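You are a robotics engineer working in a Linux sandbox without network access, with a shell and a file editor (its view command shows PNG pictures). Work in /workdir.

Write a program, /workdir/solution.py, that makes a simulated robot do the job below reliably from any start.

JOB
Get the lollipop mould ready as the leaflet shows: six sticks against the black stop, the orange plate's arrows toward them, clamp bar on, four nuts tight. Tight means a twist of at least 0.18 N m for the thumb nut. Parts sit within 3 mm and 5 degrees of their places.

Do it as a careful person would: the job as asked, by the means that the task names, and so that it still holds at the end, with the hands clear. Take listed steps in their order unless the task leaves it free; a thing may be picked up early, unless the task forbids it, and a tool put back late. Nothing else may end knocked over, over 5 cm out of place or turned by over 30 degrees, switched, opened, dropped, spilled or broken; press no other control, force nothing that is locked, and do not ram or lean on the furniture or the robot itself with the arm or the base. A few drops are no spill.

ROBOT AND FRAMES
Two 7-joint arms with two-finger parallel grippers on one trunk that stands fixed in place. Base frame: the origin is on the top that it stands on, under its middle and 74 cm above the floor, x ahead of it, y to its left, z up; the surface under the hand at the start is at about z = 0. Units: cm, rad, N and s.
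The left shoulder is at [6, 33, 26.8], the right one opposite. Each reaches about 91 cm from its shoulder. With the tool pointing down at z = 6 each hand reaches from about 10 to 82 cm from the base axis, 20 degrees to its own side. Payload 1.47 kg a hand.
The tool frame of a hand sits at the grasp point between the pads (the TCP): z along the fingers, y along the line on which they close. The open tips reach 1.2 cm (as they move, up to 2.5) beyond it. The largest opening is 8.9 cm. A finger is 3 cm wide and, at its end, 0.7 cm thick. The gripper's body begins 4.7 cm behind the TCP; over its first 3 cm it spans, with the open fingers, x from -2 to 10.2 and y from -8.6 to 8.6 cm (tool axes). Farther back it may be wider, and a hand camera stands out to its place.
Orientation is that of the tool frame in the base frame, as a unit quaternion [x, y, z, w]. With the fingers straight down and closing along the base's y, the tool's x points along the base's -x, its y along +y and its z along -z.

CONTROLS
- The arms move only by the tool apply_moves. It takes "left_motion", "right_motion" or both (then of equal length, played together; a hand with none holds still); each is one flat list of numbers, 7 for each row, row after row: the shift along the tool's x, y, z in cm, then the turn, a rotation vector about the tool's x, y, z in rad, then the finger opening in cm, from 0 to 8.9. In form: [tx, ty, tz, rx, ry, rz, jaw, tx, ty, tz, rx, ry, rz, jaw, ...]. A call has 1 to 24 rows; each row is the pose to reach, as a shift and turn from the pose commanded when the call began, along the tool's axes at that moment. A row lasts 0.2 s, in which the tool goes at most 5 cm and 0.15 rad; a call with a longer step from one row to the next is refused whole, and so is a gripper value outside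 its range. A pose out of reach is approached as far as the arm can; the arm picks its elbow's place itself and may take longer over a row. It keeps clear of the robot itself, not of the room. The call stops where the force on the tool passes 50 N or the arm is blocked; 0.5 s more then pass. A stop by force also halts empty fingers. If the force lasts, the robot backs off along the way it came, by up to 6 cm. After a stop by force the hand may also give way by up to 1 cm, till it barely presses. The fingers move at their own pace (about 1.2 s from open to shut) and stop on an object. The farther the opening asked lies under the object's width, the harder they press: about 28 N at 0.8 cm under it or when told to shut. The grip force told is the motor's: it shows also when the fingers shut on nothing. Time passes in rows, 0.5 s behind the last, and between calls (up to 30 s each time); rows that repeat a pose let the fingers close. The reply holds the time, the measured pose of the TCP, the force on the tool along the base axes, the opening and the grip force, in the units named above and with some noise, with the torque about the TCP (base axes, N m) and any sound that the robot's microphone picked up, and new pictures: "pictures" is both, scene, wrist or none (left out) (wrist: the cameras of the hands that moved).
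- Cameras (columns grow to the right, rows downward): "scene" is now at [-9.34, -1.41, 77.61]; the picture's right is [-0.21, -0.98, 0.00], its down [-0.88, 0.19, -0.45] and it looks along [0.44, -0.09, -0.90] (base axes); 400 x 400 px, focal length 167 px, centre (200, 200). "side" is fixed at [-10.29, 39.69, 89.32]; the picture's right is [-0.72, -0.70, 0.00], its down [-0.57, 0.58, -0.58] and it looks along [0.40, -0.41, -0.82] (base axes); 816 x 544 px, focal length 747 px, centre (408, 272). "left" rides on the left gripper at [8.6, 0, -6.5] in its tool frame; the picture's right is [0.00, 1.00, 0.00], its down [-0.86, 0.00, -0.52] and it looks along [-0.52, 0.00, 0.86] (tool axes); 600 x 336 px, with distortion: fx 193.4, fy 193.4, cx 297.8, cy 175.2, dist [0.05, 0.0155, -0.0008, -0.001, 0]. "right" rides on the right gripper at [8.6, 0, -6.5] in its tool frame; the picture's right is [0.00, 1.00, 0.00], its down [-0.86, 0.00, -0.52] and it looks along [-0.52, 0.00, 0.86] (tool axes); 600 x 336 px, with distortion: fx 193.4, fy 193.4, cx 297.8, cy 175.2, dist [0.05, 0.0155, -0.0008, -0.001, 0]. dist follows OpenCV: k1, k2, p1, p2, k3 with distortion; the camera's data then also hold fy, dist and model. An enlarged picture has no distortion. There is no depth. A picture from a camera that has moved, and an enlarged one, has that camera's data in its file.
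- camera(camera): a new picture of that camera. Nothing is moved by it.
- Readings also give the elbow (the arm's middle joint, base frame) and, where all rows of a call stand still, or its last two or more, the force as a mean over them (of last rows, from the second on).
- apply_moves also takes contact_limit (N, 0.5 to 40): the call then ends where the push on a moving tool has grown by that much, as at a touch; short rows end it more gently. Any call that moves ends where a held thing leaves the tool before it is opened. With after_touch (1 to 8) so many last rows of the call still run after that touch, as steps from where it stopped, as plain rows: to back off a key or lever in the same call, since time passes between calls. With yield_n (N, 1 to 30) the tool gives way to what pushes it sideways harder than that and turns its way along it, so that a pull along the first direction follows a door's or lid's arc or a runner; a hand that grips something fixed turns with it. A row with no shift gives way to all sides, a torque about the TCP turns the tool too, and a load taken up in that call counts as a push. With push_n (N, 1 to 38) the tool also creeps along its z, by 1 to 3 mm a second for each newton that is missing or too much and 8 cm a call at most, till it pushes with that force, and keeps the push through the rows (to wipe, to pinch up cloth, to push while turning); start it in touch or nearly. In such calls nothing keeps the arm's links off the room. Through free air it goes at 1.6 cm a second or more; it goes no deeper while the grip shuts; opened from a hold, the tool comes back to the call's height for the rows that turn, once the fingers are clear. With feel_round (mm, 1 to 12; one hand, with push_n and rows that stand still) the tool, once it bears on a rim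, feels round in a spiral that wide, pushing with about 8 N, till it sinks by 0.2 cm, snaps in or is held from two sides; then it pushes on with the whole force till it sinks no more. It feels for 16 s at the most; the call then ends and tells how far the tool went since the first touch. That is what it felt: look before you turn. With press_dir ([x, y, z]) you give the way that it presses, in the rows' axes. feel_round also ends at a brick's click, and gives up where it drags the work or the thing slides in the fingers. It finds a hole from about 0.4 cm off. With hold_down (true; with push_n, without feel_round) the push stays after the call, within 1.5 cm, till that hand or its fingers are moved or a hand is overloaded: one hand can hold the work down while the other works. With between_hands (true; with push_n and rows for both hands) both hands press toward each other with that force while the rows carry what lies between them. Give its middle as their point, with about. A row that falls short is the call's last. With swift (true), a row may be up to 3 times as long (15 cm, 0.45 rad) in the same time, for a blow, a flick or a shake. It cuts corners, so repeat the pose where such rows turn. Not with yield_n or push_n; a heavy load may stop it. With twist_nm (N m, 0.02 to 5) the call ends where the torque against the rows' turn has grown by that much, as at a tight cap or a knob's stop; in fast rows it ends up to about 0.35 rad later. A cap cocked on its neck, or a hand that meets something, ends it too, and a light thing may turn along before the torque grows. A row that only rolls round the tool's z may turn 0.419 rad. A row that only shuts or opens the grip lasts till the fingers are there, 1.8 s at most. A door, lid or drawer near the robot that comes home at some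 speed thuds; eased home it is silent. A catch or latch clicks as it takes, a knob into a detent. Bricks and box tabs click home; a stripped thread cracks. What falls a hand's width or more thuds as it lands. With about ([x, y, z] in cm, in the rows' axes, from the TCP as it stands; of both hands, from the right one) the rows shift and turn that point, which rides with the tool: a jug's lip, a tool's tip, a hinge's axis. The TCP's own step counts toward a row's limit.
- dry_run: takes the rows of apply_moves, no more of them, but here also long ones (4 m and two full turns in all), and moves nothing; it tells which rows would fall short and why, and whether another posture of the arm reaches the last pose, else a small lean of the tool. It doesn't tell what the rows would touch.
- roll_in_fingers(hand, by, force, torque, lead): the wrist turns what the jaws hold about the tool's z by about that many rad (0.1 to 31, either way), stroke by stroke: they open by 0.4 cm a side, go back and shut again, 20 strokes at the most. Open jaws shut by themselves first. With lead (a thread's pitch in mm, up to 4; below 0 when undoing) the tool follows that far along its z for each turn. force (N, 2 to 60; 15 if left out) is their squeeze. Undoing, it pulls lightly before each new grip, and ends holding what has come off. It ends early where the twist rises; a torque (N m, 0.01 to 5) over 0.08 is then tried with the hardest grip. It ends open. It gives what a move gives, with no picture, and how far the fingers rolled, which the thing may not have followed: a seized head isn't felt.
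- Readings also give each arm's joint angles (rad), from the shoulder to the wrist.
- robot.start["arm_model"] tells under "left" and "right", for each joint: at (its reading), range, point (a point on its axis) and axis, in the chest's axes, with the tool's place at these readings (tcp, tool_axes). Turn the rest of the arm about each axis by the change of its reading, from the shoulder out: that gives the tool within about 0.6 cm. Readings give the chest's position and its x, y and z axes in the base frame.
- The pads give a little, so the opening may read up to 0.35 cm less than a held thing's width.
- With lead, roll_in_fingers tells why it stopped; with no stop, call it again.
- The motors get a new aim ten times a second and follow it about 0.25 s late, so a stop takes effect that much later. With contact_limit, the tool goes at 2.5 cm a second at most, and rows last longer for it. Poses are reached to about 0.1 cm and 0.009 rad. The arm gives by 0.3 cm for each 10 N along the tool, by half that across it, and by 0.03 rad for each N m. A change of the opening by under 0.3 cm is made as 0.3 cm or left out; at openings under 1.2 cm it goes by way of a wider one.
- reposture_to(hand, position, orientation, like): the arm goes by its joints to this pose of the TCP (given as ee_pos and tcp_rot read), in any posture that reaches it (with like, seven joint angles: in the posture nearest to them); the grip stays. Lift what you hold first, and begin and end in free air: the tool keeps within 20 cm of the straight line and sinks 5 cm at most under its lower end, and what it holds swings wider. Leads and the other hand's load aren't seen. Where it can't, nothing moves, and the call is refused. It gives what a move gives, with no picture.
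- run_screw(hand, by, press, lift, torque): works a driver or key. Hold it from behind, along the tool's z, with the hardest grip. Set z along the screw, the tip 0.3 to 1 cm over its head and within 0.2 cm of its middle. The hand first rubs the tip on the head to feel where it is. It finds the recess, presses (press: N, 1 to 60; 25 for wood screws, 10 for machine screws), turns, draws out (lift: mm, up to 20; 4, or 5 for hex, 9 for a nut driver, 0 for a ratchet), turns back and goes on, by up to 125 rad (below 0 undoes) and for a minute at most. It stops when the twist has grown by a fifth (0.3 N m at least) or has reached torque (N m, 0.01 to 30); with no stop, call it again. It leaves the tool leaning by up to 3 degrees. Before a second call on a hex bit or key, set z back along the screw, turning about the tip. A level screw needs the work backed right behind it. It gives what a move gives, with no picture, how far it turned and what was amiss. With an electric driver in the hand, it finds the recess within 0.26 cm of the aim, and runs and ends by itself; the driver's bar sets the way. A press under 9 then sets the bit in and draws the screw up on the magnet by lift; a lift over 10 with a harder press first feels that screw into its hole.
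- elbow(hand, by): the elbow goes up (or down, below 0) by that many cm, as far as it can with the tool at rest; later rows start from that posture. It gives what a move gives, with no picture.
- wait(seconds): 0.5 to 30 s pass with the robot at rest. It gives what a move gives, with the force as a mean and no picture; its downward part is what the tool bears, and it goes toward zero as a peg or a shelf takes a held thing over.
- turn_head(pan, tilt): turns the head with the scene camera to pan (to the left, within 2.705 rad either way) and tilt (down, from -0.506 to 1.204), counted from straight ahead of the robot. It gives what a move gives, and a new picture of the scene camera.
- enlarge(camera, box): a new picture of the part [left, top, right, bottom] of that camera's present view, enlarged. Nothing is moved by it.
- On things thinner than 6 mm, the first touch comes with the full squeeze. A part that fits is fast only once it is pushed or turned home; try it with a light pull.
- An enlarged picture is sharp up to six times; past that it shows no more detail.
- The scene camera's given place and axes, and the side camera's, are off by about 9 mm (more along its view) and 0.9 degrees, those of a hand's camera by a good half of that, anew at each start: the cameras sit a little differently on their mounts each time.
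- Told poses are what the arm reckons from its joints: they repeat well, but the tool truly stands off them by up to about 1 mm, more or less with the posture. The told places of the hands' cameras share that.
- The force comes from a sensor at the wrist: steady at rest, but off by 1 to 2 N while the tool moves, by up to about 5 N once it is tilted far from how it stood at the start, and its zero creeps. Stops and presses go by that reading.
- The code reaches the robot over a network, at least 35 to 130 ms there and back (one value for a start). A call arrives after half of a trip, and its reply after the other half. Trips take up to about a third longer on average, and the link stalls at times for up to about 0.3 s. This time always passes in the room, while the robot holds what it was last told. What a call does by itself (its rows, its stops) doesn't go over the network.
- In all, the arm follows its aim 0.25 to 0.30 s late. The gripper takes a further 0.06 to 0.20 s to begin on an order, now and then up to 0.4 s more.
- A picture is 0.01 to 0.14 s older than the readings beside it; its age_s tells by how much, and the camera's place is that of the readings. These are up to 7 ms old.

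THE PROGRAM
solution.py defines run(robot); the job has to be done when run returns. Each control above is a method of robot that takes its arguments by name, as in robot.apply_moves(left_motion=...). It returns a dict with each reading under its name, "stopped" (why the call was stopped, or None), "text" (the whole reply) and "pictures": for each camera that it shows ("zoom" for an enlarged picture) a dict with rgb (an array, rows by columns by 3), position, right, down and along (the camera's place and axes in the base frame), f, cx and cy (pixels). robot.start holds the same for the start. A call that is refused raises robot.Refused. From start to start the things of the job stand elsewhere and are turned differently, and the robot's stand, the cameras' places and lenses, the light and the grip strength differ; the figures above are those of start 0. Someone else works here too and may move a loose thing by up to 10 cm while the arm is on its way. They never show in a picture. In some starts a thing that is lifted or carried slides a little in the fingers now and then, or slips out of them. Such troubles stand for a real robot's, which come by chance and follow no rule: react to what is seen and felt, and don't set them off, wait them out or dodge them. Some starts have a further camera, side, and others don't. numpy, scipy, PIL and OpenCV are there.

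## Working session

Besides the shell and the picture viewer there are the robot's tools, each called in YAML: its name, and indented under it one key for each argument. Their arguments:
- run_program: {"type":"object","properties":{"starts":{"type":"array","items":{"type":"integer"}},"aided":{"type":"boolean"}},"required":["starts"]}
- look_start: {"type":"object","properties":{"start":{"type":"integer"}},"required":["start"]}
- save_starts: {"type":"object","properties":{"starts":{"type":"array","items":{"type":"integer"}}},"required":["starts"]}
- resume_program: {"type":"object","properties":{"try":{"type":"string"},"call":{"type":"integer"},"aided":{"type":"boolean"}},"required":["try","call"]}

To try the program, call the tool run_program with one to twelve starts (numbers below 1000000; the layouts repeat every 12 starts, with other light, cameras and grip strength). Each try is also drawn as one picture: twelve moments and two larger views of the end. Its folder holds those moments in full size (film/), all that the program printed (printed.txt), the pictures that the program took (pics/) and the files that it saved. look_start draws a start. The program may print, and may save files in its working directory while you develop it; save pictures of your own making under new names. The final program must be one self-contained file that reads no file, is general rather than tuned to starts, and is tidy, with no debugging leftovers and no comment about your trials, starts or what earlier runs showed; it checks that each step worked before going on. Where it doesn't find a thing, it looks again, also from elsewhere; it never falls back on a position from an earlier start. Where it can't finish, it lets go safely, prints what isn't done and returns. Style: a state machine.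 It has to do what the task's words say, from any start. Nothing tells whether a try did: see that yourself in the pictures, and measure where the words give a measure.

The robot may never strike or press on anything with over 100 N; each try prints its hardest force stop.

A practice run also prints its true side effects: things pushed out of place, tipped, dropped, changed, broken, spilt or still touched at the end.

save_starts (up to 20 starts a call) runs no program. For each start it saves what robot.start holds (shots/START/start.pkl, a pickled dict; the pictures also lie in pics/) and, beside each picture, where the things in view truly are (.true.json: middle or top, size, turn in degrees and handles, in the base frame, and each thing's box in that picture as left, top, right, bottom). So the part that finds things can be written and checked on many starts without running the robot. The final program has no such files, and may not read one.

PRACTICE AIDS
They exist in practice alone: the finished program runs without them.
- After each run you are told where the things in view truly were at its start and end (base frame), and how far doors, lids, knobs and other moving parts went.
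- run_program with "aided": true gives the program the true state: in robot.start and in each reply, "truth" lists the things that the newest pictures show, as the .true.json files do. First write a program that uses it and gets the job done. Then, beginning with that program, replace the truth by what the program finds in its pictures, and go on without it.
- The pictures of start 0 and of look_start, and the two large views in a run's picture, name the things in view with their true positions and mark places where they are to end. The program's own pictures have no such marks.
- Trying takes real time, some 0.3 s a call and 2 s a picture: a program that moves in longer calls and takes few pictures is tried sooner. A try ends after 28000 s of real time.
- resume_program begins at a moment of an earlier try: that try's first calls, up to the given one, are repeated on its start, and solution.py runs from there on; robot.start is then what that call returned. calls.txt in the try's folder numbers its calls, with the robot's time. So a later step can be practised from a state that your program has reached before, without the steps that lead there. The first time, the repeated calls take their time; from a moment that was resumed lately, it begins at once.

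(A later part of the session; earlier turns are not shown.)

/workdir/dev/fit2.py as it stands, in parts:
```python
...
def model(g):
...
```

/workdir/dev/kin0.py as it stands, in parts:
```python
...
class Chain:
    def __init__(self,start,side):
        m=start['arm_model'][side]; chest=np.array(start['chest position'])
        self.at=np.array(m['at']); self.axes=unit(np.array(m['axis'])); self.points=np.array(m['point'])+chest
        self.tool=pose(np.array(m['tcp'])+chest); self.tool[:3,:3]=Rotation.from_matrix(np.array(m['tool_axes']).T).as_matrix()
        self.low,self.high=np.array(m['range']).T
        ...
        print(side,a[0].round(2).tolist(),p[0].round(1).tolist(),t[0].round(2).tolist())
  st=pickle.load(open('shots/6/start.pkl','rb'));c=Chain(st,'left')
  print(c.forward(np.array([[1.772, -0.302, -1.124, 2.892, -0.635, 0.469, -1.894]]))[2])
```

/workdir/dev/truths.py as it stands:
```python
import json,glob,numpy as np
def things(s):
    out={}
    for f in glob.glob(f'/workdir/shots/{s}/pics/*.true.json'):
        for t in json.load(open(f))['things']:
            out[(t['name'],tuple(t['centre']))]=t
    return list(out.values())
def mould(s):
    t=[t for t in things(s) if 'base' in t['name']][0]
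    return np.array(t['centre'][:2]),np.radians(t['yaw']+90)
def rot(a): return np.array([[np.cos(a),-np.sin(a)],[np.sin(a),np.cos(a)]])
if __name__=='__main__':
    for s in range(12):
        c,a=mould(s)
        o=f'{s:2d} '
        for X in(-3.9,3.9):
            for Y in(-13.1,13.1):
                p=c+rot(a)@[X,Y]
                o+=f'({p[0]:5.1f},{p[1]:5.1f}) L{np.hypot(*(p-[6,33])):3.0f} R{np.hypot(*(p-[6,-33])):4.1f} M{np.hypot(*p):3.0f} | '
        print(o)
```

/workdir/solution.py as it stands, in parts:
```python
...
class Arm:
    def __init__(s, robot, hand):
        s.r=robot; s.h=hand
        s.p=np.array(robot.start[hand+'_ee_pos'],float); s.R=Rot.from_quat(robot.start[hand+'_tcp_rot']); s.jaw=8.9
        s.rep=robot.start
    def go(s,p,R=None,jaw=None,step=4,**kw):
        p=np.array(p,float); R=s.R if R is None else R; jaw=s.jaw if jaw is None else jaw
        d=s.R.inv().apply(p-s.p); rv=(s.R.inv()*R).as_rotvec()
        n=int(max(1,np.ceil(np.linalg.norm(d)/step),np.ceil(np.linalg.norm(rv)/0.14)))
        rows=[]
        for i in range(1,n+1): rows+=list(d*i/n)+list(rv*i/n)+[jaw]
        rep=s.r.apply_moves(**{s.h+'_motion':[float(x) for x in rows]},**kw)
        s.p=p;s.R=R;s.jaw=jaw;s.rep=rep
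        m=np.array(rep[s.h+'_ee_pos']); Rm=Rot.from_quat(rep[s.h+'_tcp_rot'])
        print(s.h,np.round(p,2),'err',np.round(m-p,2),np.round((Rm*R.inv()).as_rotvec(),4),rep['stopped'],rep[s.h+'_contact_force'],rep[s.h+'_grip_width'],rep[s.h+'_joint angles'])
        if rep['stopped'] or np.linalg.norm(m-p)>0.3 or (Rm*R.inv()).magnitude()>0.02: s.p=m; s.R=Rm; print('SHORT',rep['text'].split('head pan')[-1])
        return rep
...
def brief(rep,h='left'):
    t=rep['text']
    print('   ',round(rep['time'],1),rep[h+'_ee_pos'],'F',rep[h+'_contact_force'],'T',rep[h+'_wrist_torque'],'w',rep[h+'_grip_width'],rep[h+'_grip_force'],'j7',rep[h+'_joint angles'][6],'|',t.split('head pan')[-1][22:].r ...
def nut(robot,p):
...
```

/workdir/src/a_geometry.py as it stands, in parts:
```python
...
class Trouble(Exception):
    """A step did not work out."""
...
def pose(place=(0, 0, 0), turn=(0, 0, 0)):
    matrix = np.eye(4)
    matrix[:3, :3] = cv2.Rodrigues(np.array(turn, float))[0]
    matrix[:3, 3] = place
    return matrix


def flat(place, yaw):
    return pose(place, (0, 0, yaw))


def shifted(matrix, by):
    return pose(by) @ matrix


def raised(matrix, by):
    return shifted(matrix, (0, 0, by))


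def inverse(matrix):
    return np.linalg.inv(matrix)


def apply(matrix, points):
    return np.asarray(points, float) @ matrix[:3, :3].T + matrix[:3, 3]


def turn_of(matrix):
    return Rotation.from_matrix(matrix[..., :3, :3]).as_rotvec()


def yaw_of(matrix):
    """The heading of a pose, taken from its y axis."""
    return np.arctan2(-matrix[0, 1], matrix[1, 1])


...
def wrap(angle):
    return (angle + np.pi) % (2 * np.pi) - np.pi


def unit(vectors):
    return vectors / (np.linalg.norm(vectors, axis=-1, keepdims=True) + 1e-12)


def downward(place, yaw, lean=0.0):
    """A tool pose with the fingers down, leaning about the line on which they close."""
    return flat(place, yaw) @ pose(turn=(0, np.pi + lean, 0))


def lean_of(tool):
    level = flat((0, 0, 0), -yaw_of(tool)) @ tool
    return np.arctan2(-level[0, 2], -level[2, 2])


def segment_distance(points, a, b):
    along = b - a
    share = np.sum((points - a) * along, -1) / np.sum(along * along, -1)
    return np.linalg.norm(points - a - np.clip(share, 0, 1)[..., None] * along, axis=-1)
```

View /workdir/dev/m1.png

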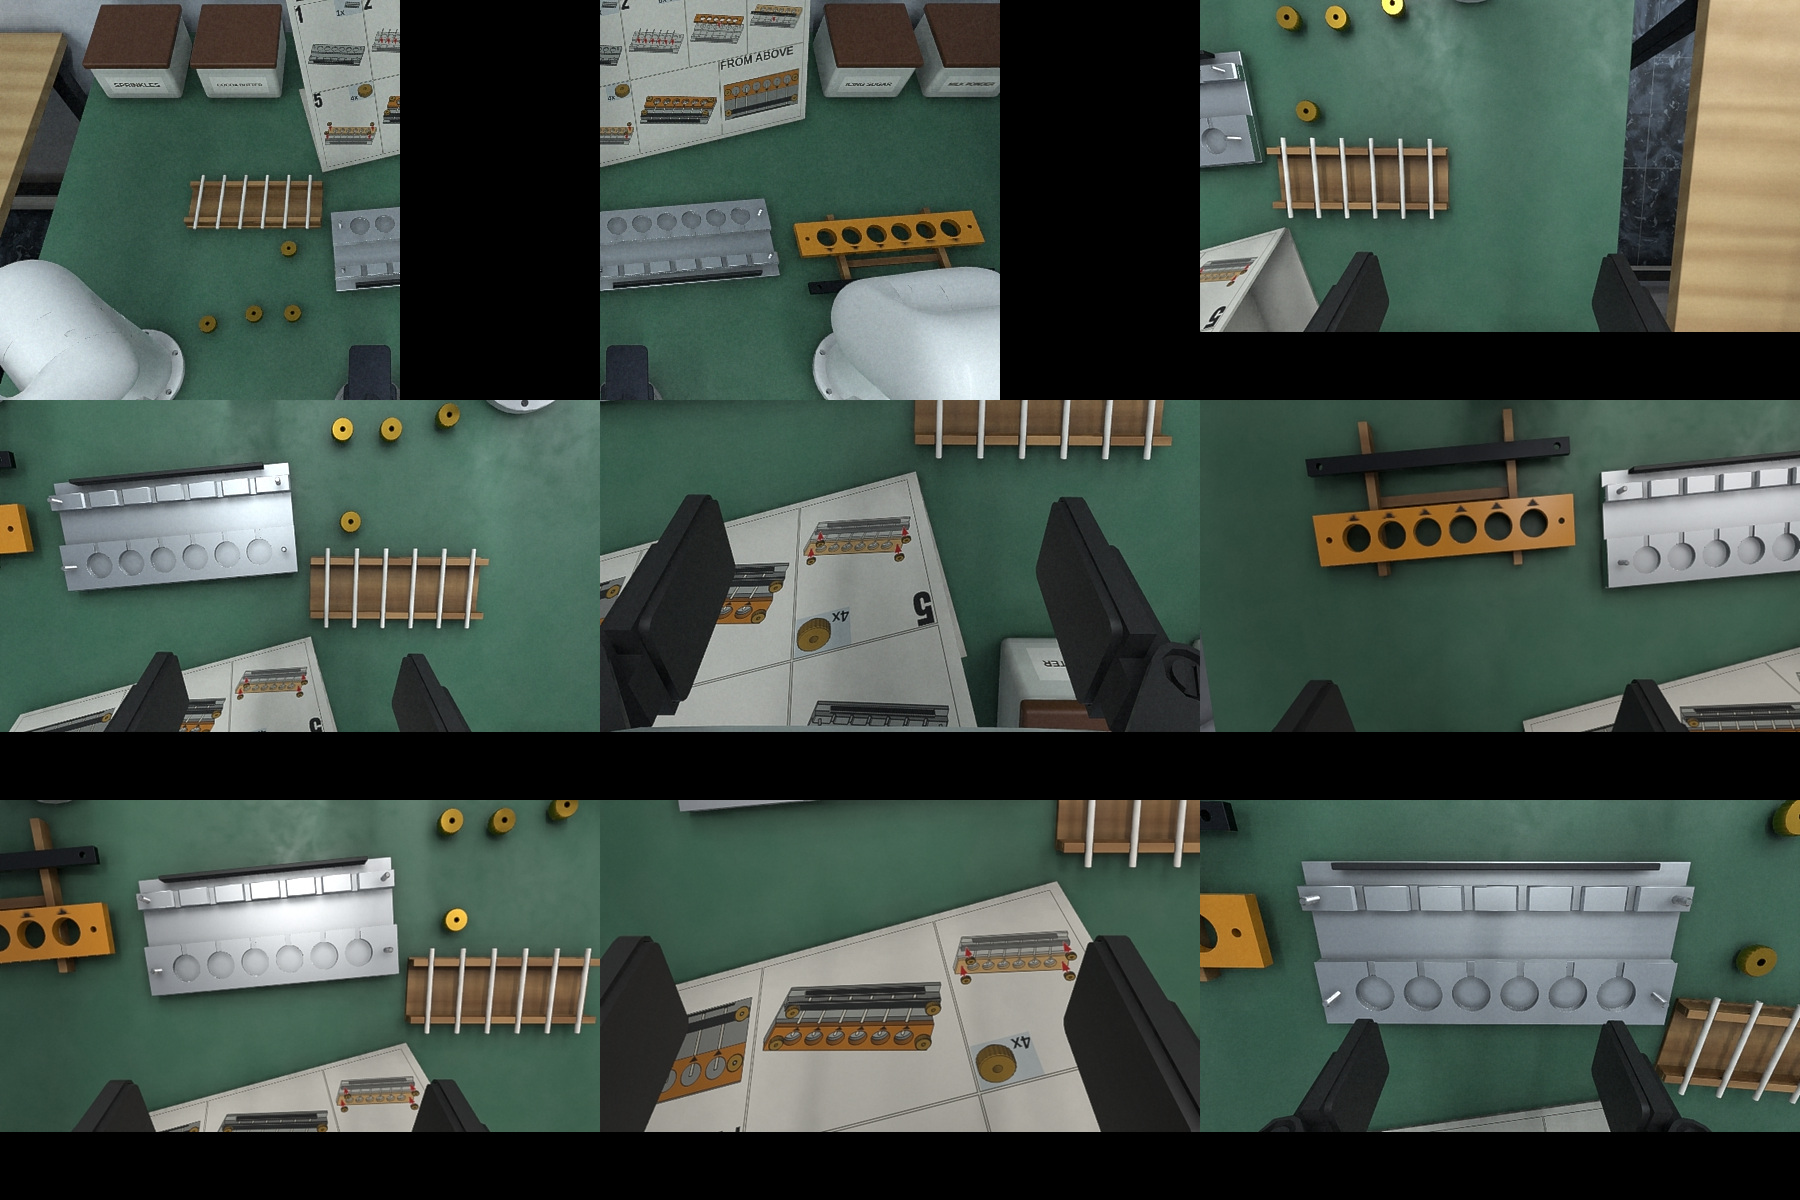

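```bash
cd /workdir; cat > src/b_kinematics.py <<'E'
# ---------------------------------------------------------------------------------- kinematics

# Balls (x, y, z, radius in the tool frame) that cover the hand, its camera and the wrist.
HAND_BALLS = np.array([[8.6, 0, -7.4, 2.9], [5, 0, -12, 2.5], [0, 3.5, -5, 3], [0, -3.5, -5, 3],
                       [0, 2, -9, 3.8], [0, -2, -9, 3.8], [0, 0, -14, 4.2], [0, 0, -19, 4.2],
                       [0, 0, -25, 4.8]])
MAST = [((0, 0, 0), (0, 0, 8), 6.0), ((0, 0, 10), (-11, 0, 78), 3.5)]


class Chain:
    """The joints of one arm; every method takes many postures at once."""

    def __init__(self, model, chest):
        self.zero = np.array(model["at"])
        self.axes = unit(np.array(model["axis"]))
        self.points = np.array(model["point"]) + chest
        self.tool = pose(np.array(model["tcp"]) + chest,
                         turn_of(np.array(model["tool_axes"]).T))
        self.low, self.high = np.array(model["range"]).T
        self.shoulder = self.points[0]
        self.sense = self.axes[0, 2]

    def forward(self, q):
        """The joints' axes, points on them, and the tool's pose."""
        frame = np.tile(np.eye(4), (len(q), 1, 1))
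        step = frame.copy()
        axes, points = [], []
        for axis, point, angle in zip(self.axes, self.points, (q - self.zero).T):
            axes.append(frame[:, :3, :3] @ axis)
            points.append(frame[:, :3, :3] @ point + frame[:, :3, 3])
            step[:, :3, :3] = Rotation.from_rotvec(angle[:, None] * axis).as_matrix()
            step[:, :3, 3] = point - step[:, :3, :3] @ point
            frame = frame @ step
        return np.stack(axes, 1), np.stack(points, 1), frame @ self.tool

    def solve(self, goals, q, rounds=30):
        """Postures near q that put the tool at the goals, and which of them really do."""
        for _ in range(rounds):
            axes, points, tools = self.forward(q)
            error = np.c_[(goals - tools)[:, :3, 3] / 30,
                          turn_of(goals[:, :3, :3] @ tools[:, :3, :3].transpose(0, 2, 1))]
            levers = np.cross(axes, tools[:, None, :3, 3] - points) / 30
            columns = np.concatenate([levers, axes], -1)
            ease = 0.5 * (np.clip(q, self.low + 0.3, self.high - 0.3) - q)
            wanted = error - np.einsum("nji,nj->ni", columns, ease)
            gram = columns.transpose(0, 2, 1) @ columns + 1e-4 * np.eye(6)
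            change = ease + (columns @ np.linalg.solve(gram, wanted[..., None]))[..., 0]
            q = q + change / np.maximum(1, np.abs(change).max(1, keepdims=True) / 0.4)
        return q, np.linalg.norm(error, axis=1) < 0.005

    def bearing(self, place):
        return np.arctan2(place[1] - self.shoulder[1], place[0] - self.shoulder[0])

    def seed(self, goal, swing):
        """A rough posture for the goal, with the elbow swung to one side."""
        bearing = self.bearing(goal[:3, 3])
        roll = wrap(np.pi - self.sense * (yaw_of(goal) - bearing))
        return [self.sense * bearing - swing, -0.3, swing, 2.3, 0, 1.0, roll]

    def links(self, q):
        """Capsules (end, end, radius) that cover the arm in one posture."""
        _, points, tools = self.forward(q[None])
        shoulder, elbow, wrist = points[0, [0, 3, 4]]
        return [(shoulder * (1, 1, 0), shoulder, 5.0), (shoulder, elbow, 6.0), (elbow, wrist, 6.0),
                (wrist, tools[0, :3, 3], 8.0)]

    def clearance(self, q, capsules):
        """How far the hand and forearm stay from the capsules and from the arm's own trunk."""
        _, points, tools = self.forward(q)
        hand = np.einsum("nij,kj->nki", tools[:, :3, :3], HAND_BALLS[:, :3]) + tools[:, None, :3, 3]
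        elbow, wrist = points[:, 3:4], points[:, 4:5]
        balls = np.concatenate([hand, wrist, (elbow + wrist) / 2, elbow], 1)
        radii = np.r_[HAND_BALLS[:, 3], 5.0, 6.0, 7.0]
        gaps = [segment_distance(balls, np.array(a, float), np.array(b, float)) - radius - radii
                for a, b, radius in capsules]
        for a, b in (self.shoulder * (1, 1, 0), self.shoulder), (self.shoulder, points[:, 2:3]):
            gaps.append(segment_distance(balls[:, :-2], a, b) - 5.0 - radii[:-2])
        return np.concatenate(gaps, 1).min(1)

    def slack(self, q):
        return np.minimum(q - self.low, self.high - q).min(1)

E
cat > dev/kin1.py <<'E'
import sys,pickle,time; sys.path[:0]=['dev']
exec(open('src/a_geometry.py').read()+open('src/b_kinematics.py').read())
from truths import *
np.set_printoptions(precision=2,suppress=True,linewidth=200)
st=pickle.load(open('shots/6/start.pkl','rb'))
C={s:Chain(st['arm_model'][s],np.array(st['chest position'])) for s in('left','right')}
SW=(0,0.9,-0.9,1.7,-1.7)
def best(c,goals,caps):
    G=np.repeat(goals,len(SW),0); q0=np.array([c.seed(g,s) for g in goals for s in SW])
    q,ok=c.solve(G,q0)
    sl=c.slack(q);cl=c.clearance(q,caps)
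    sc=np.where(ok,np.minimum(np.minimum(sl/0.25,cl/3),1),-9)-0.02*np.abs(q[:,2])
    sc=sc.reshape(len(goals),-1);i=sc.argmax(1)+np.arange(len(goals))*len(SW)
    return q[i],sc.max(1),sl[i],cl[i],sc[:,0]
park={}
for s,sg in(('left',1),('right',-1)):
    g=downward((30,sg*58,28),sg*1.6); q,sc,*_=best(C[s],g[None],MAST); park[s]=q[0]; print(s,q,sc)
def show(side,p,leans=(-.5,-.3,0,.3,.5)):
    c=C[side];o='right' if side=='left' else 'left'
    caps=MAST+C[o].links(park[o])
    print(side,p)
    for l in leans:
        yaws=np.radians(np.arange(0,360,15))
        t=time.time();q,sc,sl,cl,s0=best(c,np.array([downward(apply(downward(p,y,l),(0,0,-2.0)),y,l) for y in yaws]),caps)
        print(f'{l:5.1f} '+' '.join('  .' if s<0 else f'{int(s*10+.5):2d}'+(' ' if z>s-0.15 else '*') for s,z in zip(sc,s0)),round(time.time()-t,2))
if __name__=='__main__':
    print('      '+' '.join(f'{y:3d}' for y in range(0,360,15)))
    for p in[(10.2,-24.2,4),(14.8,-26.4,4),(14.6,-21.5,4),(17.6,28.1,4),(11.2,2,4),(10.6,8.7,4),(25.3,27.3,4),(12.7,24.6,.9),(16.9,29.6,.9),(6,11.8,.9),(6.6,14.8,.9),(32.8,32.1,2),(14,-21,2),(19.4,24.7,2)]: show('left',p)
    for p in[(18.8,-39.8,2),(22.2,-38.5,2),(14,-18.9,2),(26.8,-40.6,2),(22,-18.9,2),(10.7,-11.1,3),(15.3,-13.3,3)]: show('right',p)
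E
python3 dev/kin1.py
```

```text
left [[-0.81 -0.45 -0.    2.32 -0.    1.27 -2.35]] [1.]
right [[-0.81 -0.45 -0.    2.32  0.    1.27 -2.35]] [1.]
        0  15  30  45  60  75  90 105 120 135 150 165 180 195 210 225 240 255 270 285 300 315 330 345
left (10.2, -24.2, 4)
 -0.5   .   .   .   .   .   .   .   .   .   .   .   .  4   8  10  10  10  10   8  10   7   2    .   . 0.02
 -0.3   .   .   .   .   .   .   .   .   .   .   .   .  1   4   8  10  10  10   6*  6   3    .   .   . 0.02
  0.0   .   .   .   .   .   .   .   .   .   .   .   .   .   .   .   .   .   .   .   .   .   .   .   . 0.02
  0.3  1    .   .   .   .   .   .   .  0    .   .   .   .   .   .   .   .   .   .   .   .   .   .   . 0.02
  0.5  3   1    .   .   .   .   .   .  2   2    .   .   .   .   .   .   .   .   .   .   .   .   .   . 0.02
left (14.8, -26.4, 4)
 -0.5   .   .   .   .   .   .   .   .   .  3   7  10  10  10  10  10  10  10  10   7   3    .   .   . 0.02
 -0.3   .   .   .   .   .   .   .   .   .  1   4   7  10  10  10  10  10  10   7   4   1    .   .   . 0.02
  0.0   .   .   .   .   .   .  1    .   .   .   .  1   1   1   1   1   1   1   1    .   .   .   .  1  0.02
  0.3   .   .   .   .   .   .  3   4   1    .   .   .   .   .   .   .   .   .   .   .   .  1   4   3  0.02
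  0.5  3   1   0   0   1   3   5   7   3    .   .   .   .   .   .   .   .   .   .   .   .  3   7   5  0.02
left (14.6, -21.5, 4)
 -0.5  3    .   .   .   .   .   .  4   7   9  10  10  10  10  10  10  10  10  10  10  10  10  10   7  0.02
 -0.3   .   .   .   .   .   .   .  3   8   9  10  10  10  10  10  10  10  10  10  10  10  10   9   7  0.02
  0.0 10   5    .   .   .   .  4  10  10  10  10  10  10  10  10  10  10  10   9  10  10  10  10  10  0.02
  0.3 10   9   6   4   4   5   9  10  10  10   9   7    .   .   .   .   .   .   .  3   8   9  10  10  0.02
  0.5 10  10  10  10  10  10  10  10  10  10  10   7   3    .   .   .   .   .   .  4   7   9  10  10  0.02
left (17.6, 28.1, 4)
 -0.5   .   .   .   .   .  0*  3*  5   7   8   9   8   8   7   5   3*  0*   .   .   .   .   .   .   . 0.02
 -0.3   .   .   .   .   .   .   .   .  1*  2   2   2   2   1*   .   .   .   .   .   .   .   .   .   . 0.02
  0.0   .   .   .   .   .   .   .   .   .   .   .   .   .   .   .   .   .   .   .   .   .   .   .   . 0.02
  0.3   .  1    .   .   .   .   .   .   .   .   .   .   .   .   .   .   .   .   .   .  1    .   .   . 0.02
  0.5  6   6   5   2    .   .   .   .   .   .   .   .   .   .   .   .   .  0   3   5   6   6   5   6  0.02
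left (11.2, 2, 4)
 -0.5   .   .   .   .   .   .   .  1   5   9  10  10  10  10  10  10   9*  6*  0*   .   .   .   .   . 0.02
 -0.3   .   .   .   .   .   .   .   .  2   6   9  10  10  10  10  10   7   3   0    .   .   .   .   . 0.02
  0.0   .   .   .   .  2    .   .   .   .  1   3   6   9  10   7   4   2    .   .   .   .  1   1    . 0.02
  0.3  2   1   3   6   7   3   0    .   .   .   .   .   .   .   .   .   .   .   .   .  2   6   7   4  0.02
  0.5 10   9  10  10   9*  6*  0*   .   .   .   .   .   .   .   .   .   .   .   .  1   5   9  10  10  0.02
left (10.6, 8.7, 4)
 -0.5   .   .   .   .   .   .  0   2   4   8  10  10  10  10   7*  3*   .   .   .   .   .   .  1*  1  0.02
 -0.3  0    .   .   .   .   .  4   3   5   7  10  10  10   9*  6*  4*  1*   .   .   .   .  0*  3*  3  0.02
  0.0  5    .   .   .   .  4   7   7   6   6   6   7   7   7   7   7   7   7   7   7   6   6   6   7  0.02
  0.3 10   9*  6*  4*  1*   .   .   .   .  0*  3*  3   4   2    .  1   5   5   3   3*  5   7  10  10  0.02
  0.5 10  10   7*  3*   .   .   .   .   .   .  1*  1   1    .   .   .   .  1   0   1*  4*  8  10  10  0.02
left (25.3, 27.3, 4)
 -0.5   .   .   .   .  3*  7* 10  10  10  10  10  10  10  10  10  10  10*  6*  2*   .   .   .   .   . 0.02
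 -0.3   .   .   .   .  1*  4*  6*  8* 10  10  10  10  10  10   9   8*  6*  3*  1*   .   .   .   .   . 0.02
  0.0  1*  1*  1*  1*  1*  1*  1*  1*  1*  1*  1*  1*  1*  1*  1*  1*  1*  1*  1*  1*  1*  1*  1*  1  0.02
  0.3 10* 10   9   8   6*  3*  1*   .   .   .   .   .   .   .   .   .  1*  4*  6*  8   9  10  10* 10* 0.02
  0.5 10* 10* 10  10  10   6*  2*   .   .   .   .   .   .   .   .   .  3*  7* 10  10  10  10* 10* 10* 0.02
left (12.7, 24.6, 0.9)
 -0.5   .   .   .   .  0*  2   4   5   5   5   5   4   3   1*   .   .   .   .   .   .   .   .   .   . 0.02
 -0.3   .   .   .   .   .   .   .   .   .   .   .   .   .   .   .   .   .   .   .   .   .   .   .   . 0.02
  0.0   .   .   .   .   .   .   .   .   .   .   .   .   .   .   .   .   .   .   .   .   .   .   .   . 0.02
  0.3   .   .   .   .   .   .   .   .   .   .   .   .   .   .   .   .   .   .   .   .   .   .   .   . 0.02
  0.5  2   0    .   .   .   .   .   .   .   .   .   .   .   .   .   .   .  2   2   0    .   .  0   2  0.02
left (16.9, 29.6, 0.9)
 -0.5   .   .   .   .   .   .  0*  3   4   6   6   6   6   5   4   2    .   .   .   .   .   .   .   . 0.02
 -0.3   .   .   .   .   .   .   .   .   .   .   .   .   .   .   .   .   .   .   .   .   .   .   .   . 0.02
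  0.0   .   .   .   .   .   .   .   .   .   .   .   .   .   .   .   .   .   .   .   .   .   .   .   . 0.02
  0.3   .   .   .   .   .   .   .   .   .   .   .   .   .   .   .   .   .   .   .   .   .   .   .   . 0.02
  0.5  2   4   3   1    .   .   .   .   .   .   .   .   .   .   .   .   .   .   .  2   4   3   2   1  0.02
left (6, 11.8, 0.9)
 -0.5   .   .   .   .   .   .   .   .   .  0   4   7   8*  4*  1*   .   .   .   .   .   .   .  1*  2  0.02
 -0.3  1   1    .   .   .   .   .  0   1   1   3   5   5*  2*  0*   .   .   .   .   .   .   .  0*  1* 0.02
  0.0  2*  2*   .   .   .   .   .  1   2*  2*  2*  2*  2*  2*  2*  2*  2*  2*  2   2*  2*  2*  2*  2* 0.02
  0.3  5*  2*  0*   .   .   .   .   .   .   .  0*  1*  1   1    .   .   .   .  1   1   1   1   3   5  0.02
  0.5  8*  4*  1*   .   .   .   .   .   .   .  1*  2    .   .   .   .   .   .   .   .   .  0   4   7  0.02
left (6.6, 14.8, 0.9)
 -0.5  4*  7   1    .   .   .   .  4   8  10  10   8   5*  1*   .   .   .   .   .   .   .   .   .  0* 0.02
 -0.3  1*  3*  3    .   .   .   .  5   8   7   5*  3*  1*   .   .   .   .   .   .   .   .   .   .   . 0.02
  0.0   .   .   .   .   .   .   .   .   .   .   .   .   .   .   .   .   .   .   .   .   .   .   .   . 0.02
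  0.3  1*   .   .   .   .   .   .   .   .   .   .   .  1*  3*  4   5   4   6   8*  8   7   6   5   3* 0.02
  0.5  5*  1*   .   .   .   .   .   .   .   .   .  0*  4*  7   1    .   .   .  2*  5*  8*  9* 10   8  0.02
left (32.8, 32.1, 2)
 -0.5   .   .  5*  5*  8* 10  10  10  10  10  10  10  10  10  10  10  10  10  10  10   7*  4*  4*   . 0.02
 -0.3  2*  3*  4*  5*  7* 10* 10  10  10  10  10  10  10  10  10  10  10  10  10   9*  7*  5*  4*  3* 0.02
  0.0  9   9   9   9   9   9   9   9   9   9   9   9   9   9   9   9   9   9   9   9   9   9   9   9  0.02
  0.3 10* 10* 10  10  10  10  10   9*  7*  5*  4*  3*  2*  3*  4*  5*  7* 10* 10  10  10  10  10* 10* 0.02
  0.5 10* 10* 10* 10  10  10  10  10   7*  4*  4*   .   .   .  5*  5*  8* 10  10  10  10  10* 10* 10* 0.02
left (14, -21, 2)
 -0.5  5*   .   .   .   .   .   .  2   6   9  10  10  10  10  10  10  10  10  10  10  10  10  10   7* 0.02
 -0.3  3    .   .   .   .   .   .  1   8   9  10  10  10  10  10  10  10  10  10  10  10  10  10   8  0.02
  0.0 10   6    .   .   .   .  3  10  10  10  10  10  10  10  10  10  10  10  10  10  10  10  10  10  0.02
  0.3 10  10   6   4   4   5   8  10  10  10  10   8   3    .   .   .   .   .   .  1   8   9  10  10  0.02
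  0.5 10  10  10  10  10  10  10  10  10  10  10   7*  5*   .   .   .   .   .   .  2   6   9  10  10  0.02
left (19.4, 24.7, 2)
 -0.5   .   .   .   .  2*  5*  8  10  10  10  10  10  10   9   7   5*  1*   .   .   .   .   .   .   . 0.02
 -0.3   .   .   .   .   .  0*  2*  4*  5   5   5   5   5   4*  2*   .   .   .   .   .   .   .   .   . 0.02
  0.0   .   .   .   .   .   .   .   .   .   .   .   .   .   .   .   .   .   .   .   .   .   .   .   . 0.02
  0.3  4   3   1    .   .   .   .   .   .   .   .   .   .   .   .   .   .  0*  2   3   4   5   6   5  0.02
  0.5 10*  8   6   4   1*   .   .   .   .   .   .   .   .   .   .   .  2*  5   7   9  10* 10* 10* 10* 0.02
right (18.8, -39.8, 2)
 -0.5   .   .   .   .   .  3*  6   8   9  10  10  10  10   8   6   4*  1*   .   .   .   .   .   .   . 0.02
 -0.3   .   .   .   .   .   .  0*  2*  3*  4   4   4   3   2*  1*   .   .   .   .   .   .   .   .   . 0.02
  0.0   .   .   .   .   .   .   .   .   .   .   .   .   .   .   .   .   .   .   .   .   .   .   .   . 0.02
  0.3  3   2   0    .   .   .   .   .   .   .   .   .   .   .   .   .   .   .   .  1   3   4   4   4  0.02
  0.5  9*  7   6   3   1*   .   .   .   .   .   .   .   .   .   .   .   .  3   5   7   9  10* 10* 10* 0.02
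right (22.2, -38.5, 2)
 -0.5   .   .   .   .  0*  4*  7  10  10  10  10  10  10  10  10   8   6*  2*   .   .   .   .   .   . 0.02
 -0.3   .   .   .   .   .  0*  2*  4*  6   7   7   7   7   6   5*  3*  1*   .   .   .   .   .   .   . 0.02
  0.0   .   .   .   .   .   .   .   .   .   .   .   .   .   .   .   .   .   .   .   .   .   .   .   . 0.02
  0.3  7   6   4   3   1*   .   .   .   .   .   .   .   .   .   .   .   .  0*  2*  4   5   6   7   7  0.02
  0.5 10* 10* 10   8   5   2*   .   .   .   .   .   .   .   .   .   .  0*  4*  7   9  10  10* 10* 10* 0.02
right (14, -18.9, 2)
 -0.5   .   .   .   .   .   .   .   .   .   .  2*  5*  8  10  10  10  10  10  10  10   8   6*  2*   . 0.02
 -0.3   .   .   .   .   .   .   .   .   .   .   .  1*  3*  4*  5   6   6   6   5   4*  3*  1*   .   . 0.02
  0.0   .   .   .   .   .   .   .   .   .   .   .   .   .   .   .   .   .   .   .   .   .   .   .   . 0.02
  0.3  2   4   5   6   6   6   5   4   2   1*   .   .   .   .   .   .   .   .   .   .   .   .   .  1* 0.02
  0.5  7   9  10* 10* 10* 10* 10*  9   7   5   2*   .   .   .   .   .   .   .   .   .   .   .  2*  5  0.02
right (26.8, -40.6, 2)
 -0.5   .   .   .  3*  7* 10  10  10  10  10  10  10  10  10  10  10  10   8*  4*   .   .   .   .   . 0.02
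 -0.3   .   .   .  2*  4*  7*  9* 10  10  10  10  10  10  10  10   9   7*  5*  3*  0*   .   .   .   . 0.02
  0.0  3*  3*  3*  3*  3*  3*  3*  3*  3*  3*  3*  3*  3*  3*  3*  3*  3*  3*  3*  3*  3*  3*  3*  4  0.02
  0.3 10* 10  10   9   7*  5*  3*  0*   .   .   .   .   .   .   .  2*  4*  7*  9* 10  10  10* 10* 10* 0.02
  0.5 10* 10* 10  10  10   8*  4*   .   .   .   .   .   .   .   .  3*  7* 10  10  10  10* 10* 10* 10* 0.02
right (22, -18.9, 2)
 -0.5   .   .   .   .   .   .   .  1*  5*  9* 10  10  10  10  10  10  10  10  10  10  10   7*  3*   . 0.02
 -0.3   .   .   .   .   .   .   .  0*  3*  5*  8*  9  10  10  10  10  10  10  10   9   7*  4*  2*   . 0.02
  0.0  2*  2*  2*  3   2*  2*  2*  2*  2*  2*  2*  2*  2*  2*  2*  2*  2*  2*  2*  2*  2*  2*  2*  2* 0.02
  0.3 10  10  10* 10* 10* 10   9   8   7*  4*  2*   .   .   .   .   .   .   .   .  0*  3*  5*  8*  9  0.02
  0.5 10* 10* 10* 10* 10* 10* 10  10  10   7*  3*   .   .   .   .   .   .   .   .  1*  5*  9* 10  10  0.02
right (10.7, -11.1, 3)
 -0.5  5   2*   .   .   .   .   .   .   .  0*  5*  9* 10  10  10  10   8   6   5    .   .   .   .   . 0.02
 -0.3  4*  2*   .   .   .   .   .   .   .  1*  3*  6*  8* 10  10  10   9   8   6    .   .   .   .   . 0.02
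  0.0  4*  4*  4*  4*  4*  4   4*  4*  4*  4*  4*  4*  4*  4*  4*  4*  4*  4*  4*  3    .   .   .  4* 0.02
  0.3  8* 10  10  10   9*  8*  9* 10   7   5   5   7*  4*  2*   .   .   .   .   .   .   .  1*  3*  6* 0.02
  0.5 10  10  10  10*  8*  6*  5*  4    .   .   .   .  5   2*   .   .   .   .   .   .   .  0*  5*  9* 0.02
right (15.3, -13.3, 3)
 -0.5  2*   .   .   .   .   .   .   .   .  3*  7* 10  10  10  10  10  10  10  10  10   3    .   .  6* 0.02
 -0.3  1*   .   .   .   .   .   .   .   .  2*  5*  7*  9* 10  10  10  10  10  10  10   6   2   3   4* 0.02
  0.0  3*  3*  3*  3*  3   3*  3*  3*  3*  3*  3*  3*  3*  3*  3*  3*  3*  3*  3*  3*  3*  3*  3*  3* 0.02
  0.3  9  10  10  10* 10* 10* 10  10  10   8*  6*  4*  1*   .   .   .   .   .   .   .   .  2*  5*  7* 0.02
  0.5 10  10  10* 10* 10* 10* 10* 10* 10   4   4   6*  2*   .   .   .   .   .   .   .   .  3*  7* 10  0.02
```

```bash
cd /workdir; cat > src/d_arm.py <<'E'
# ----------------------------------------------------------------------------------------- arm

WIDE_OPEN = 8.9
SWINGS = (0, 0.9, -0.9, 1.7, -1.7)
NEAR_ZONE = 40.0        # Tall things stand farther out than this, or farther than the work.


class Arm:
    """One arm with its gripper and camera."""

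    def __init__(self, robot, side):
        self.robot, self.side = robot, side
        self.sign = 1 if side == "left" else -1
        self.chain = Chain(robot.start["arm_model"][side], np.array(robot.start["chest position"]))
        self.other = None
        self.obstacles = []
        self.read(robot.start)
        self.jaw = WIDE_OPEN
        self.lens = robot.start["pictures"][side]
        self.told_mount = inverse(self.tool) @ told_camera(self.lens)
        self.mount = self.told_mount.copy()
        self.calibrated = False

    def read(self, reply):
        turn = Rotation.from_quat(reply[self.side + "_tcp_rot"]).as_rotvec()
        self.tool = pose(reply[self.side + "_ee_pos"], turn)
        self.q = np.array(reply[self.side + "_joint angles"])
        self.width = reply[self.side + "_grip_width"]
        self.force = np.array(reply[self.side + "_contact_force"])
        self.torque = np.array(reply[self.side + "_wrist_torque"])
        return reply

    # Planning

    def margin(self, q):
        """1 for a comfortable posture, 0 at a joint's limit or at an obstacle."""
        capsules = MAST + self.other.chain.links(self.other.q) + self.obstacles
        return np.minimum(np.minimum(self.chain.slack(q) / 0.25, 1),
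                          self.chain.clearance(q, capsules) / 3)

    def rate(self, goals):
        """The best posture for each goal, and its margin (below 0 where there is none)."""
        goals = np.array(goals)
        seeds = np.array([self.chain.seed(goal, swing) for goal in goals for swing in SWINGS])
        q, reached = self.chain.solve(np.repeat(goals, len(SWINGS), 0), seeds)
        scores = np.where(reached, self.margin(q) - 0.02 * np.abs(q[:, 2]), -9)
        best = scores.reshape(len(goals), -1).argmax(1) + len(SWINGS) * np.arange(len(goals))
        return q[best], scores[best]

    def polar(self, tool, q):
        """Radius, bearing, height, roll and lean; the roll is unwrapped like the last joint."""
        bearing = self.chain.bearing(tool[:3, 3])
        roll = self.chain.sense * (np.pi - q[6])
        roll += wrap(yaw_of(tool) - bearing - roll)
        return np.array([np.hypot(*(tool[:2, 3] - self.chain.shoulder[:2])), bearing, tool[2, 3],
                         roll, lean_of(tool)])

    def arc(self, stops):
        """Poses, a row apart, that swing round the shoulder through the polar stops."""
        def tool_at(radius, bearing, height, roll, lean):
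            place = self.chain.shoulder[:2] + radius * np.array([np.cos(bearing), np.sin(bearing)])
            return downward((*place, height), bearing + roll, lean)

        poses = []
        for a, b in zip(stops, stops[1:]):
            out, around, up, roll, lean = b - a
            length = np.linalg.norm([out, around * max(a[0], b[0]), up])
            count = int(max(length / 4.5, np.hypot(around + roll, lean) / 0.135)) + 1
            poses += [tool_at(*stop) for stop in np.linspace(a, b, count + 1)[1:]]
        return np.array(poses)

    def routes(self, goal, posture, height):
        """Ways to the goal: direct, or by open ground where the hand turns freely."""
        start, end = self.polar(self.tool, self.q), self.polar(goal, posture)
        top = max(start[2], end[2], height)
        up, over = np.r_[start[:2], top, start[3:]], np.r_[end[:2], top, end[3:]]
        hub = [30, np.clip((start[1] + end[1]) / 2, -0.7, 0.7), top]
        for stops in ([start, end] if min(start[2], end[2]) > height - 0.5 else [start, up, over, end],
                      [start, up, np.r_[hub, start[3:]], np.r_[hub, end[3:]], over, end]):
            yield self.arc([stop for last, stop in zip([start + 1] + stops, stops)
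                            if np.abs(stop - last).max() > 1e-6])

    def is_clear(self, poses, posture):
        seeds = np.linspace(self.q, posture, len(poses) + 1)[1:]
        q, reached = self.chain.solve(poses, seeds)
        margins = self.margin(np.vstack([self.q, q]))
        return reached.all() and margins.min() > min(0.1, margins[0] - 0.1, margins[-1] - 0.1)

    def in_reach(self, poses):
        """Asks the robot itself whether it can follow the poses from where it stands."""
        poses = np.array(poses)
        if len(poses) > 24:
            poses = poses[np.linspace(0, len(poses) - 1, 24).astype(int)]
        reply = self.robot.dry_run(**{self.side + "_motion": self.rows(poses, self.jaw)})
        return "short" not in reply["text"]

    # Moving

    def rows(self, poses, jaw):
        steps = inverse(self.tool) @ np.array(poses)
        jaws = np.broadcast_to(jaw, len(steps))
        return np.c_[steps[:, :3, 3], turn_of(steps), jaws].ravel().tolist()

    def send(self, rows, **options):
        """Plays rows and tells why they were stopped, if they were."""
        self.jaw = rows[-1]
        return self.read(self.robot.apply_moves(**{self.side + "_motion": rows}, **options))["stopped"]

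    def follow(self, poses, jaw=None, **options):
        """Goes through the poses; tells whether it got to the last one unhindered."""
        for part in np.array_split(np.array(poses), (len(poses) + 21) // 22):
            stopped = self.send(self.rows(part, self.jaw if jaw is None else jaw), **options)
            if stopped or not self.is_at(part[-1]):
                return False
        return True

    def is_at(self, goal):
        return (gap(self.tool, goal) < 0.7
                and np.linalg.norm(turn_of(inverse(self.tool) @ goal)) < 0.04)

    def line(self, goal, step=4.0, jaw=None, **options):
        change = inverse(self.tool) @ goal
        turn = turn_of(change)
        count = int(max(gap(self.tool, goal) / step, np.linalg.norm(turn) / 0.135)) + 1
        return self.follow([self.tool @ pose(share * change[:3, 3], share * turn)
                            for share in np.arange(1, count + 1) / count], jaw, **options)

    def reposture(self, goal, posture):
        try:
            self.read(self.robot.reposture_to(
                hand=self.side, position=goal[:3, 3].tolist(), like=posture.tolist(),
                orientation=Rotation.from_matrix(goal[:3, :3]).as_quat().tolist()))
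        except self.robot.Refused:
            return False
        return self.is_at(goal)

    def travel(self, goal, height=0.0, jaw=None):
        """Takes the tool through free air, no lower than the height on the way, to the goal."""
        (posture,), (score,) = self.rate([goal])
        if score < 0:
            raise Trouble(f"the {self.side} hand cannot get to {goal[:3, 3].round(1)}")
        for poses in self.routes(goal, posture, height):
            if self.is_clear(poses, posture) and self.in_reach(poses):
                if self.follow(poses, jaw):
                    return posture
                break
        above = raised(goal, max(0, 18 - goal[2, 3]))
        self.line(raised(self.tool, max(0, 18 - self.tool[2, 3])), jaw=jaw)
        high = self.chain.solve(above[None], posture[None])[0][0]
        if not (self.reposture(above, high) and self.line(goal)):
            raise Trouble(f"the {self.side} hand did not get to {goal[:3, 3].round(1)}")
        return posture

    def fingers(self, jaw):
        self.send([0, 0, 0, 0, 0, 0, jaw])
        return self.width

    def park(self):
        self.travel(downward((30, 56 * self.sign, 26), 1.6 * self.sign), height=20)

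    # Looking

    def camera_at(self, target, distance, yaw, lean):
        """The tool pose from which the camera looks straight at the target."""
        tool = downward((0, 0, 0), yaw, lean)
        return shifted(tool, np.array(target) - apply(tool @ self.mount, (0, 0, distance)))

    def look(self, points=None):
        """A picture that just takes in the points; without points, a wide one."""
        height, width = self.lens["rgb"].shape[:2]
        size = np.array([width, height])
        middle, span = size / 2, 0.8
        if points is not None:
            local = apply(inverse(self.tool @ self.mount), points)
            rays = np.clip(local[:, :2] / np.maximum(local[:, 2:], 0.1), -2, 2)
            rays *= 1 + self.lens.get("dist", [0])[0] * np.sum(rays ** 2, 1, keepdims=True)
            pixels = np.clip(self.lens["f"] * rays + (self.lens["cx"], self.lens["cy"]), 0, size)
            middle = (pixels.min(0) + pixels.max(0)) / 2
            span = np.clip(1.1 * np.max(np.ptp(pixels, axis=0) / size), 1 / 6, 0.9)
        corner = np.clip(middle - span * size / 2, 0, size - span * size)
        box = np.r_[corner, corner + span * size].round().astype(int).tolist()
        picture = self.robot.enlarge(camera=self.side, box=box)["pictures"]["zoom"]
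        self.tool[:3, :3] = (told_camera(picture) @ inverse(self.told_mount))[:3, :3]
        return View(picture, self.tool.copy(), self.mount, self.width)

E
python3 - <<'E'
import re
p='/workdir/src/b_kinematics.py';s=open(p).read()
s=s.replace("""        return np.concatenate(gaps, 1).min(1)
""","""        limit = np.maximum(NEAR_ZONE, tools[:, :1, 3] + 5) + 0.45 * balls[..., 2]
        return np.concatenate(gaps + [limit - balls[..., 0] - radii], 1).min(1)
""").replace('''"""How far the hand and forearm stay from the capsules and from the arm's own trunk."""''','''"""How far hand and forearm stay from the capsules, their own trunk and the back row."""''')
s=s.replace("MAST = [","NEAR_ZONE = 40.0        # Tall things stand farther out than this, and farther than the work.\nMAST = [")
open(p,'w').write(s)
p='/workdir/src/d_arm.py';s=open(p).read()
s=re.sub("NEAR_ZONE = .*\n","",s);open(p,'w').write(s)
E
cat > src/c_vision.py <<'E'
# -------------------------------------------------------------------------------------- vision

def told_camera(picture):
    axes = np.array([picture["right"], picture["down"], picture["along"]]).T
    return pose(picture["position"], turn_of(axes))


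class View:
    """An enlarged picture of a hand's camera, with the tool's pose at that time."""

    def __init__(self, picture, tool, mount, opening):
        self.rgb, self.focal = picture["rgb"], picture["f"]
        self.centre = np.array([picture["cx"], picture["cy"]]) - 0.5
        self.tool, self.mount, self.opening = tool, mount, opening

E
cat > dev/hooks.py <<'E'

# ======== development hooks ========
import pickle, time, os
np.set_printoptions(precision=2, suppress=True, linewidth=200)
VIEWS=[]; NOW={'t':0,'truth':None,'tag':''}
class Spy:
    def __init__(s,r): s.r=r; s.start=r.start; s.Refused=r.Refused; s.f=open('trace.txt','w'); s.n=0; NOW['truth']=r.start.get('truth'); NOW['spy']=s
    def note(s,*a): print('   #',*a,file=s.f,flush=True)
    def __getattr__(s,k):
        def call(**kw):
            t=time.time()
            try: rep=getattr(s.r,k)(**kw)
            except s.r.Refused as e:
                print('REFUSED',k,e,file=s.f,flush=True); raise
            s.n+=1
            if 'time' in rep: NOW['t']=rep['time']
            if rep.get('truth'): NOW['truth']=rep['truth']
            h=kw.get('hand') or ('left' if 'left_motion' in kw else 'right' if 'right_motion' in kw else None)
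            o=f"{s.n} {NOW['t']:.1f} {k} dt{time.time()-t:.1f} "
            if k=='dry_run': o+=rep['text'].replace('\n',' ')[:260]
            elif h:
                T=pose(rep[h+'_ee_pos'],Rotation.from_quat(rep[h+'_tcp_rot']).as_rotvec())
                o+=f"{h[0].upper()} n{len(kw.get(h+'_motion',[]))//7} {rep[h+'_ee_pos']} y{np.degrees(yaw_of(T)):.1f} l{lean_of(T):.2f} w{rep[h+'_grip_width']} g{rep[h+'_grip_force']} F{rep[h+'_contact_force']} T{rep[h+'_wrist_torque']} q{np.round(rep[h+'_joint angles'],1).tolist()} "+rep['text'].split('head pan')[-1].partition('\n')[2].replace('\n',' ')[:150]
            elif k=='enlarge': o+=f"{kw} view{len(VIEWS)}"
            print(o,file=s.f,flush=True)
            return rep
        return call
_look=Arm.look
def look(self,*a,**k):
    v=_look(self,*a,**k)
    VIEWS.append(dict(tag=NOW['tag'],side=self.side,t=NOW['t'],truth=NOW['truth'],rgb=v.rgb,f=v.focal,centre=v.centre,tool=v.tool.copy(),mount=v.mount.copy(),told=self.told_mount,opening=v.opening)); v.index=len(VIEWS)-1
    return v
Arm.look=look
def dump(): pickle.dump(VIEWS,open('views.pkl','wb'))
def truth(name): return [t for t in NOW['truth'] if name in t['name']]
def tpose(t,z=0): return flat(t['centre'][:2]+[z],np.radians(t['yaw']+90))
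E
cat > dev/t_collect.py <<'E'
def run(robot):
    robot=Spy(robot)
    T0={t['name']+str(i):t for i,t in enumerate(robot.start['truth'])}
    get=lambda n:[t for t in T0.values() if n in t['name']]
    L,R=Arm(robot,'left'),Arm(robot,'right');L.other=R;R.other=L
    M=tpose(get('mould base')[0]); my=yaw_of(M)
    def tryit(A,tag,goals,pts,jaw=None):
        q,sc=A.rate(goals); i=int(np.argmax(np.minimum(sc,0.7)-0.01*np.arange(len(sc))))
        try: A.travel(goals[i],height=9,jaw=jaw)
        except Trouble as e: print('TROUBLE',tag,e); return
        NOW['tag']=tag; A.look(pts)
    box=lambda P,x,y,z:apply(P,[(a*x,b*y,z) for a in(-1,1) for b in(-1,1)])
    try:
        L.park();R.park()
        for A in(L,R):
            s=A.sign
            for y in(36,8):
                tryit(A,'survey',[downward((34,s*y,28),s*0.15+(0.3 if y>30 else 0)*s*0,0.4)],None)
            for yaw,lean,d in((0,0.3,24),(1.2,0,20),(2.3,0,18),(3.3,0,20)):
                tryit(A,'calib',[A.camera_at(apply(M,(0,dy,2)),d+dd,my+s*(yaw+da),lean) for dd in(0,4) for da in(0,0.3,-0.3) for dy in(0,-5,5)],box(M,8,15.5,2))
            if A is L:
                t=get('lollipop stick')[2];P=tpose(t)
                tryit(A,'stick',[downward(t['centre'][:2]+[8],yaw_of(P)+a) for a in(0,np.pi)],box(P,6,3,2),2.2)
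                for t in get('thumb nut')[:3:2]:
                    tryit(A,'nut',[downward(apply(downward(t['centre'][:2]+[5.5],y,l),(0,0,-2)),y,l) for l in(0,-.3,.5,-.5) for y in np.arange(0,6.2,0.5)],box(tpose(t),2.5,2.5,1),4.5)
            else:
                for n in('top plate','clamp bar'):
                    t=get(n)[0];P=tpose(t)
                    tryit(A,n+' far',[A.camera_at(t['centre'],24,yaw_of(P)+a,l) for l in(.3,0.5,0) for a in(0,np.pi,1.57,-1.57)],box(P,4,16,2),8.9)
                    tryit(A,n,[downward(apply(downward(t['centre'][:2]+[8],yaw_of(P)+a,l),(0,0,-2)),yaw_of(P)+a,l) for l in(0,.3,.5) for a in(1.5708,-1.5708)],box(P,4,16,2),8.0)
            A.fingers(8.9);A.park()
    finally: dump()
    print('fallbacks',open('trace.txt').read().count('reposture'),'short',open('trace.txt').read().count('short'))
E
cat > dev/mk.sh <<'E'
#!/bin/bash
cd /workdir; cat src/[a-z]_*.py > dev/main.py
if [ -n "$1" ]; then cat dev/main.py dev/hooks.py dev/$1.py > solution.py; else cp dev/main.py solution.py; fi
python3 -m py_compile solution.py; wc -l dev/main.py; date
E
chmod +x dev/mk.sh; dev/mk.sh t_collect
```

```text
363 dev/main.py
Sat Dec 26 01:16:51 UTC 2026
```

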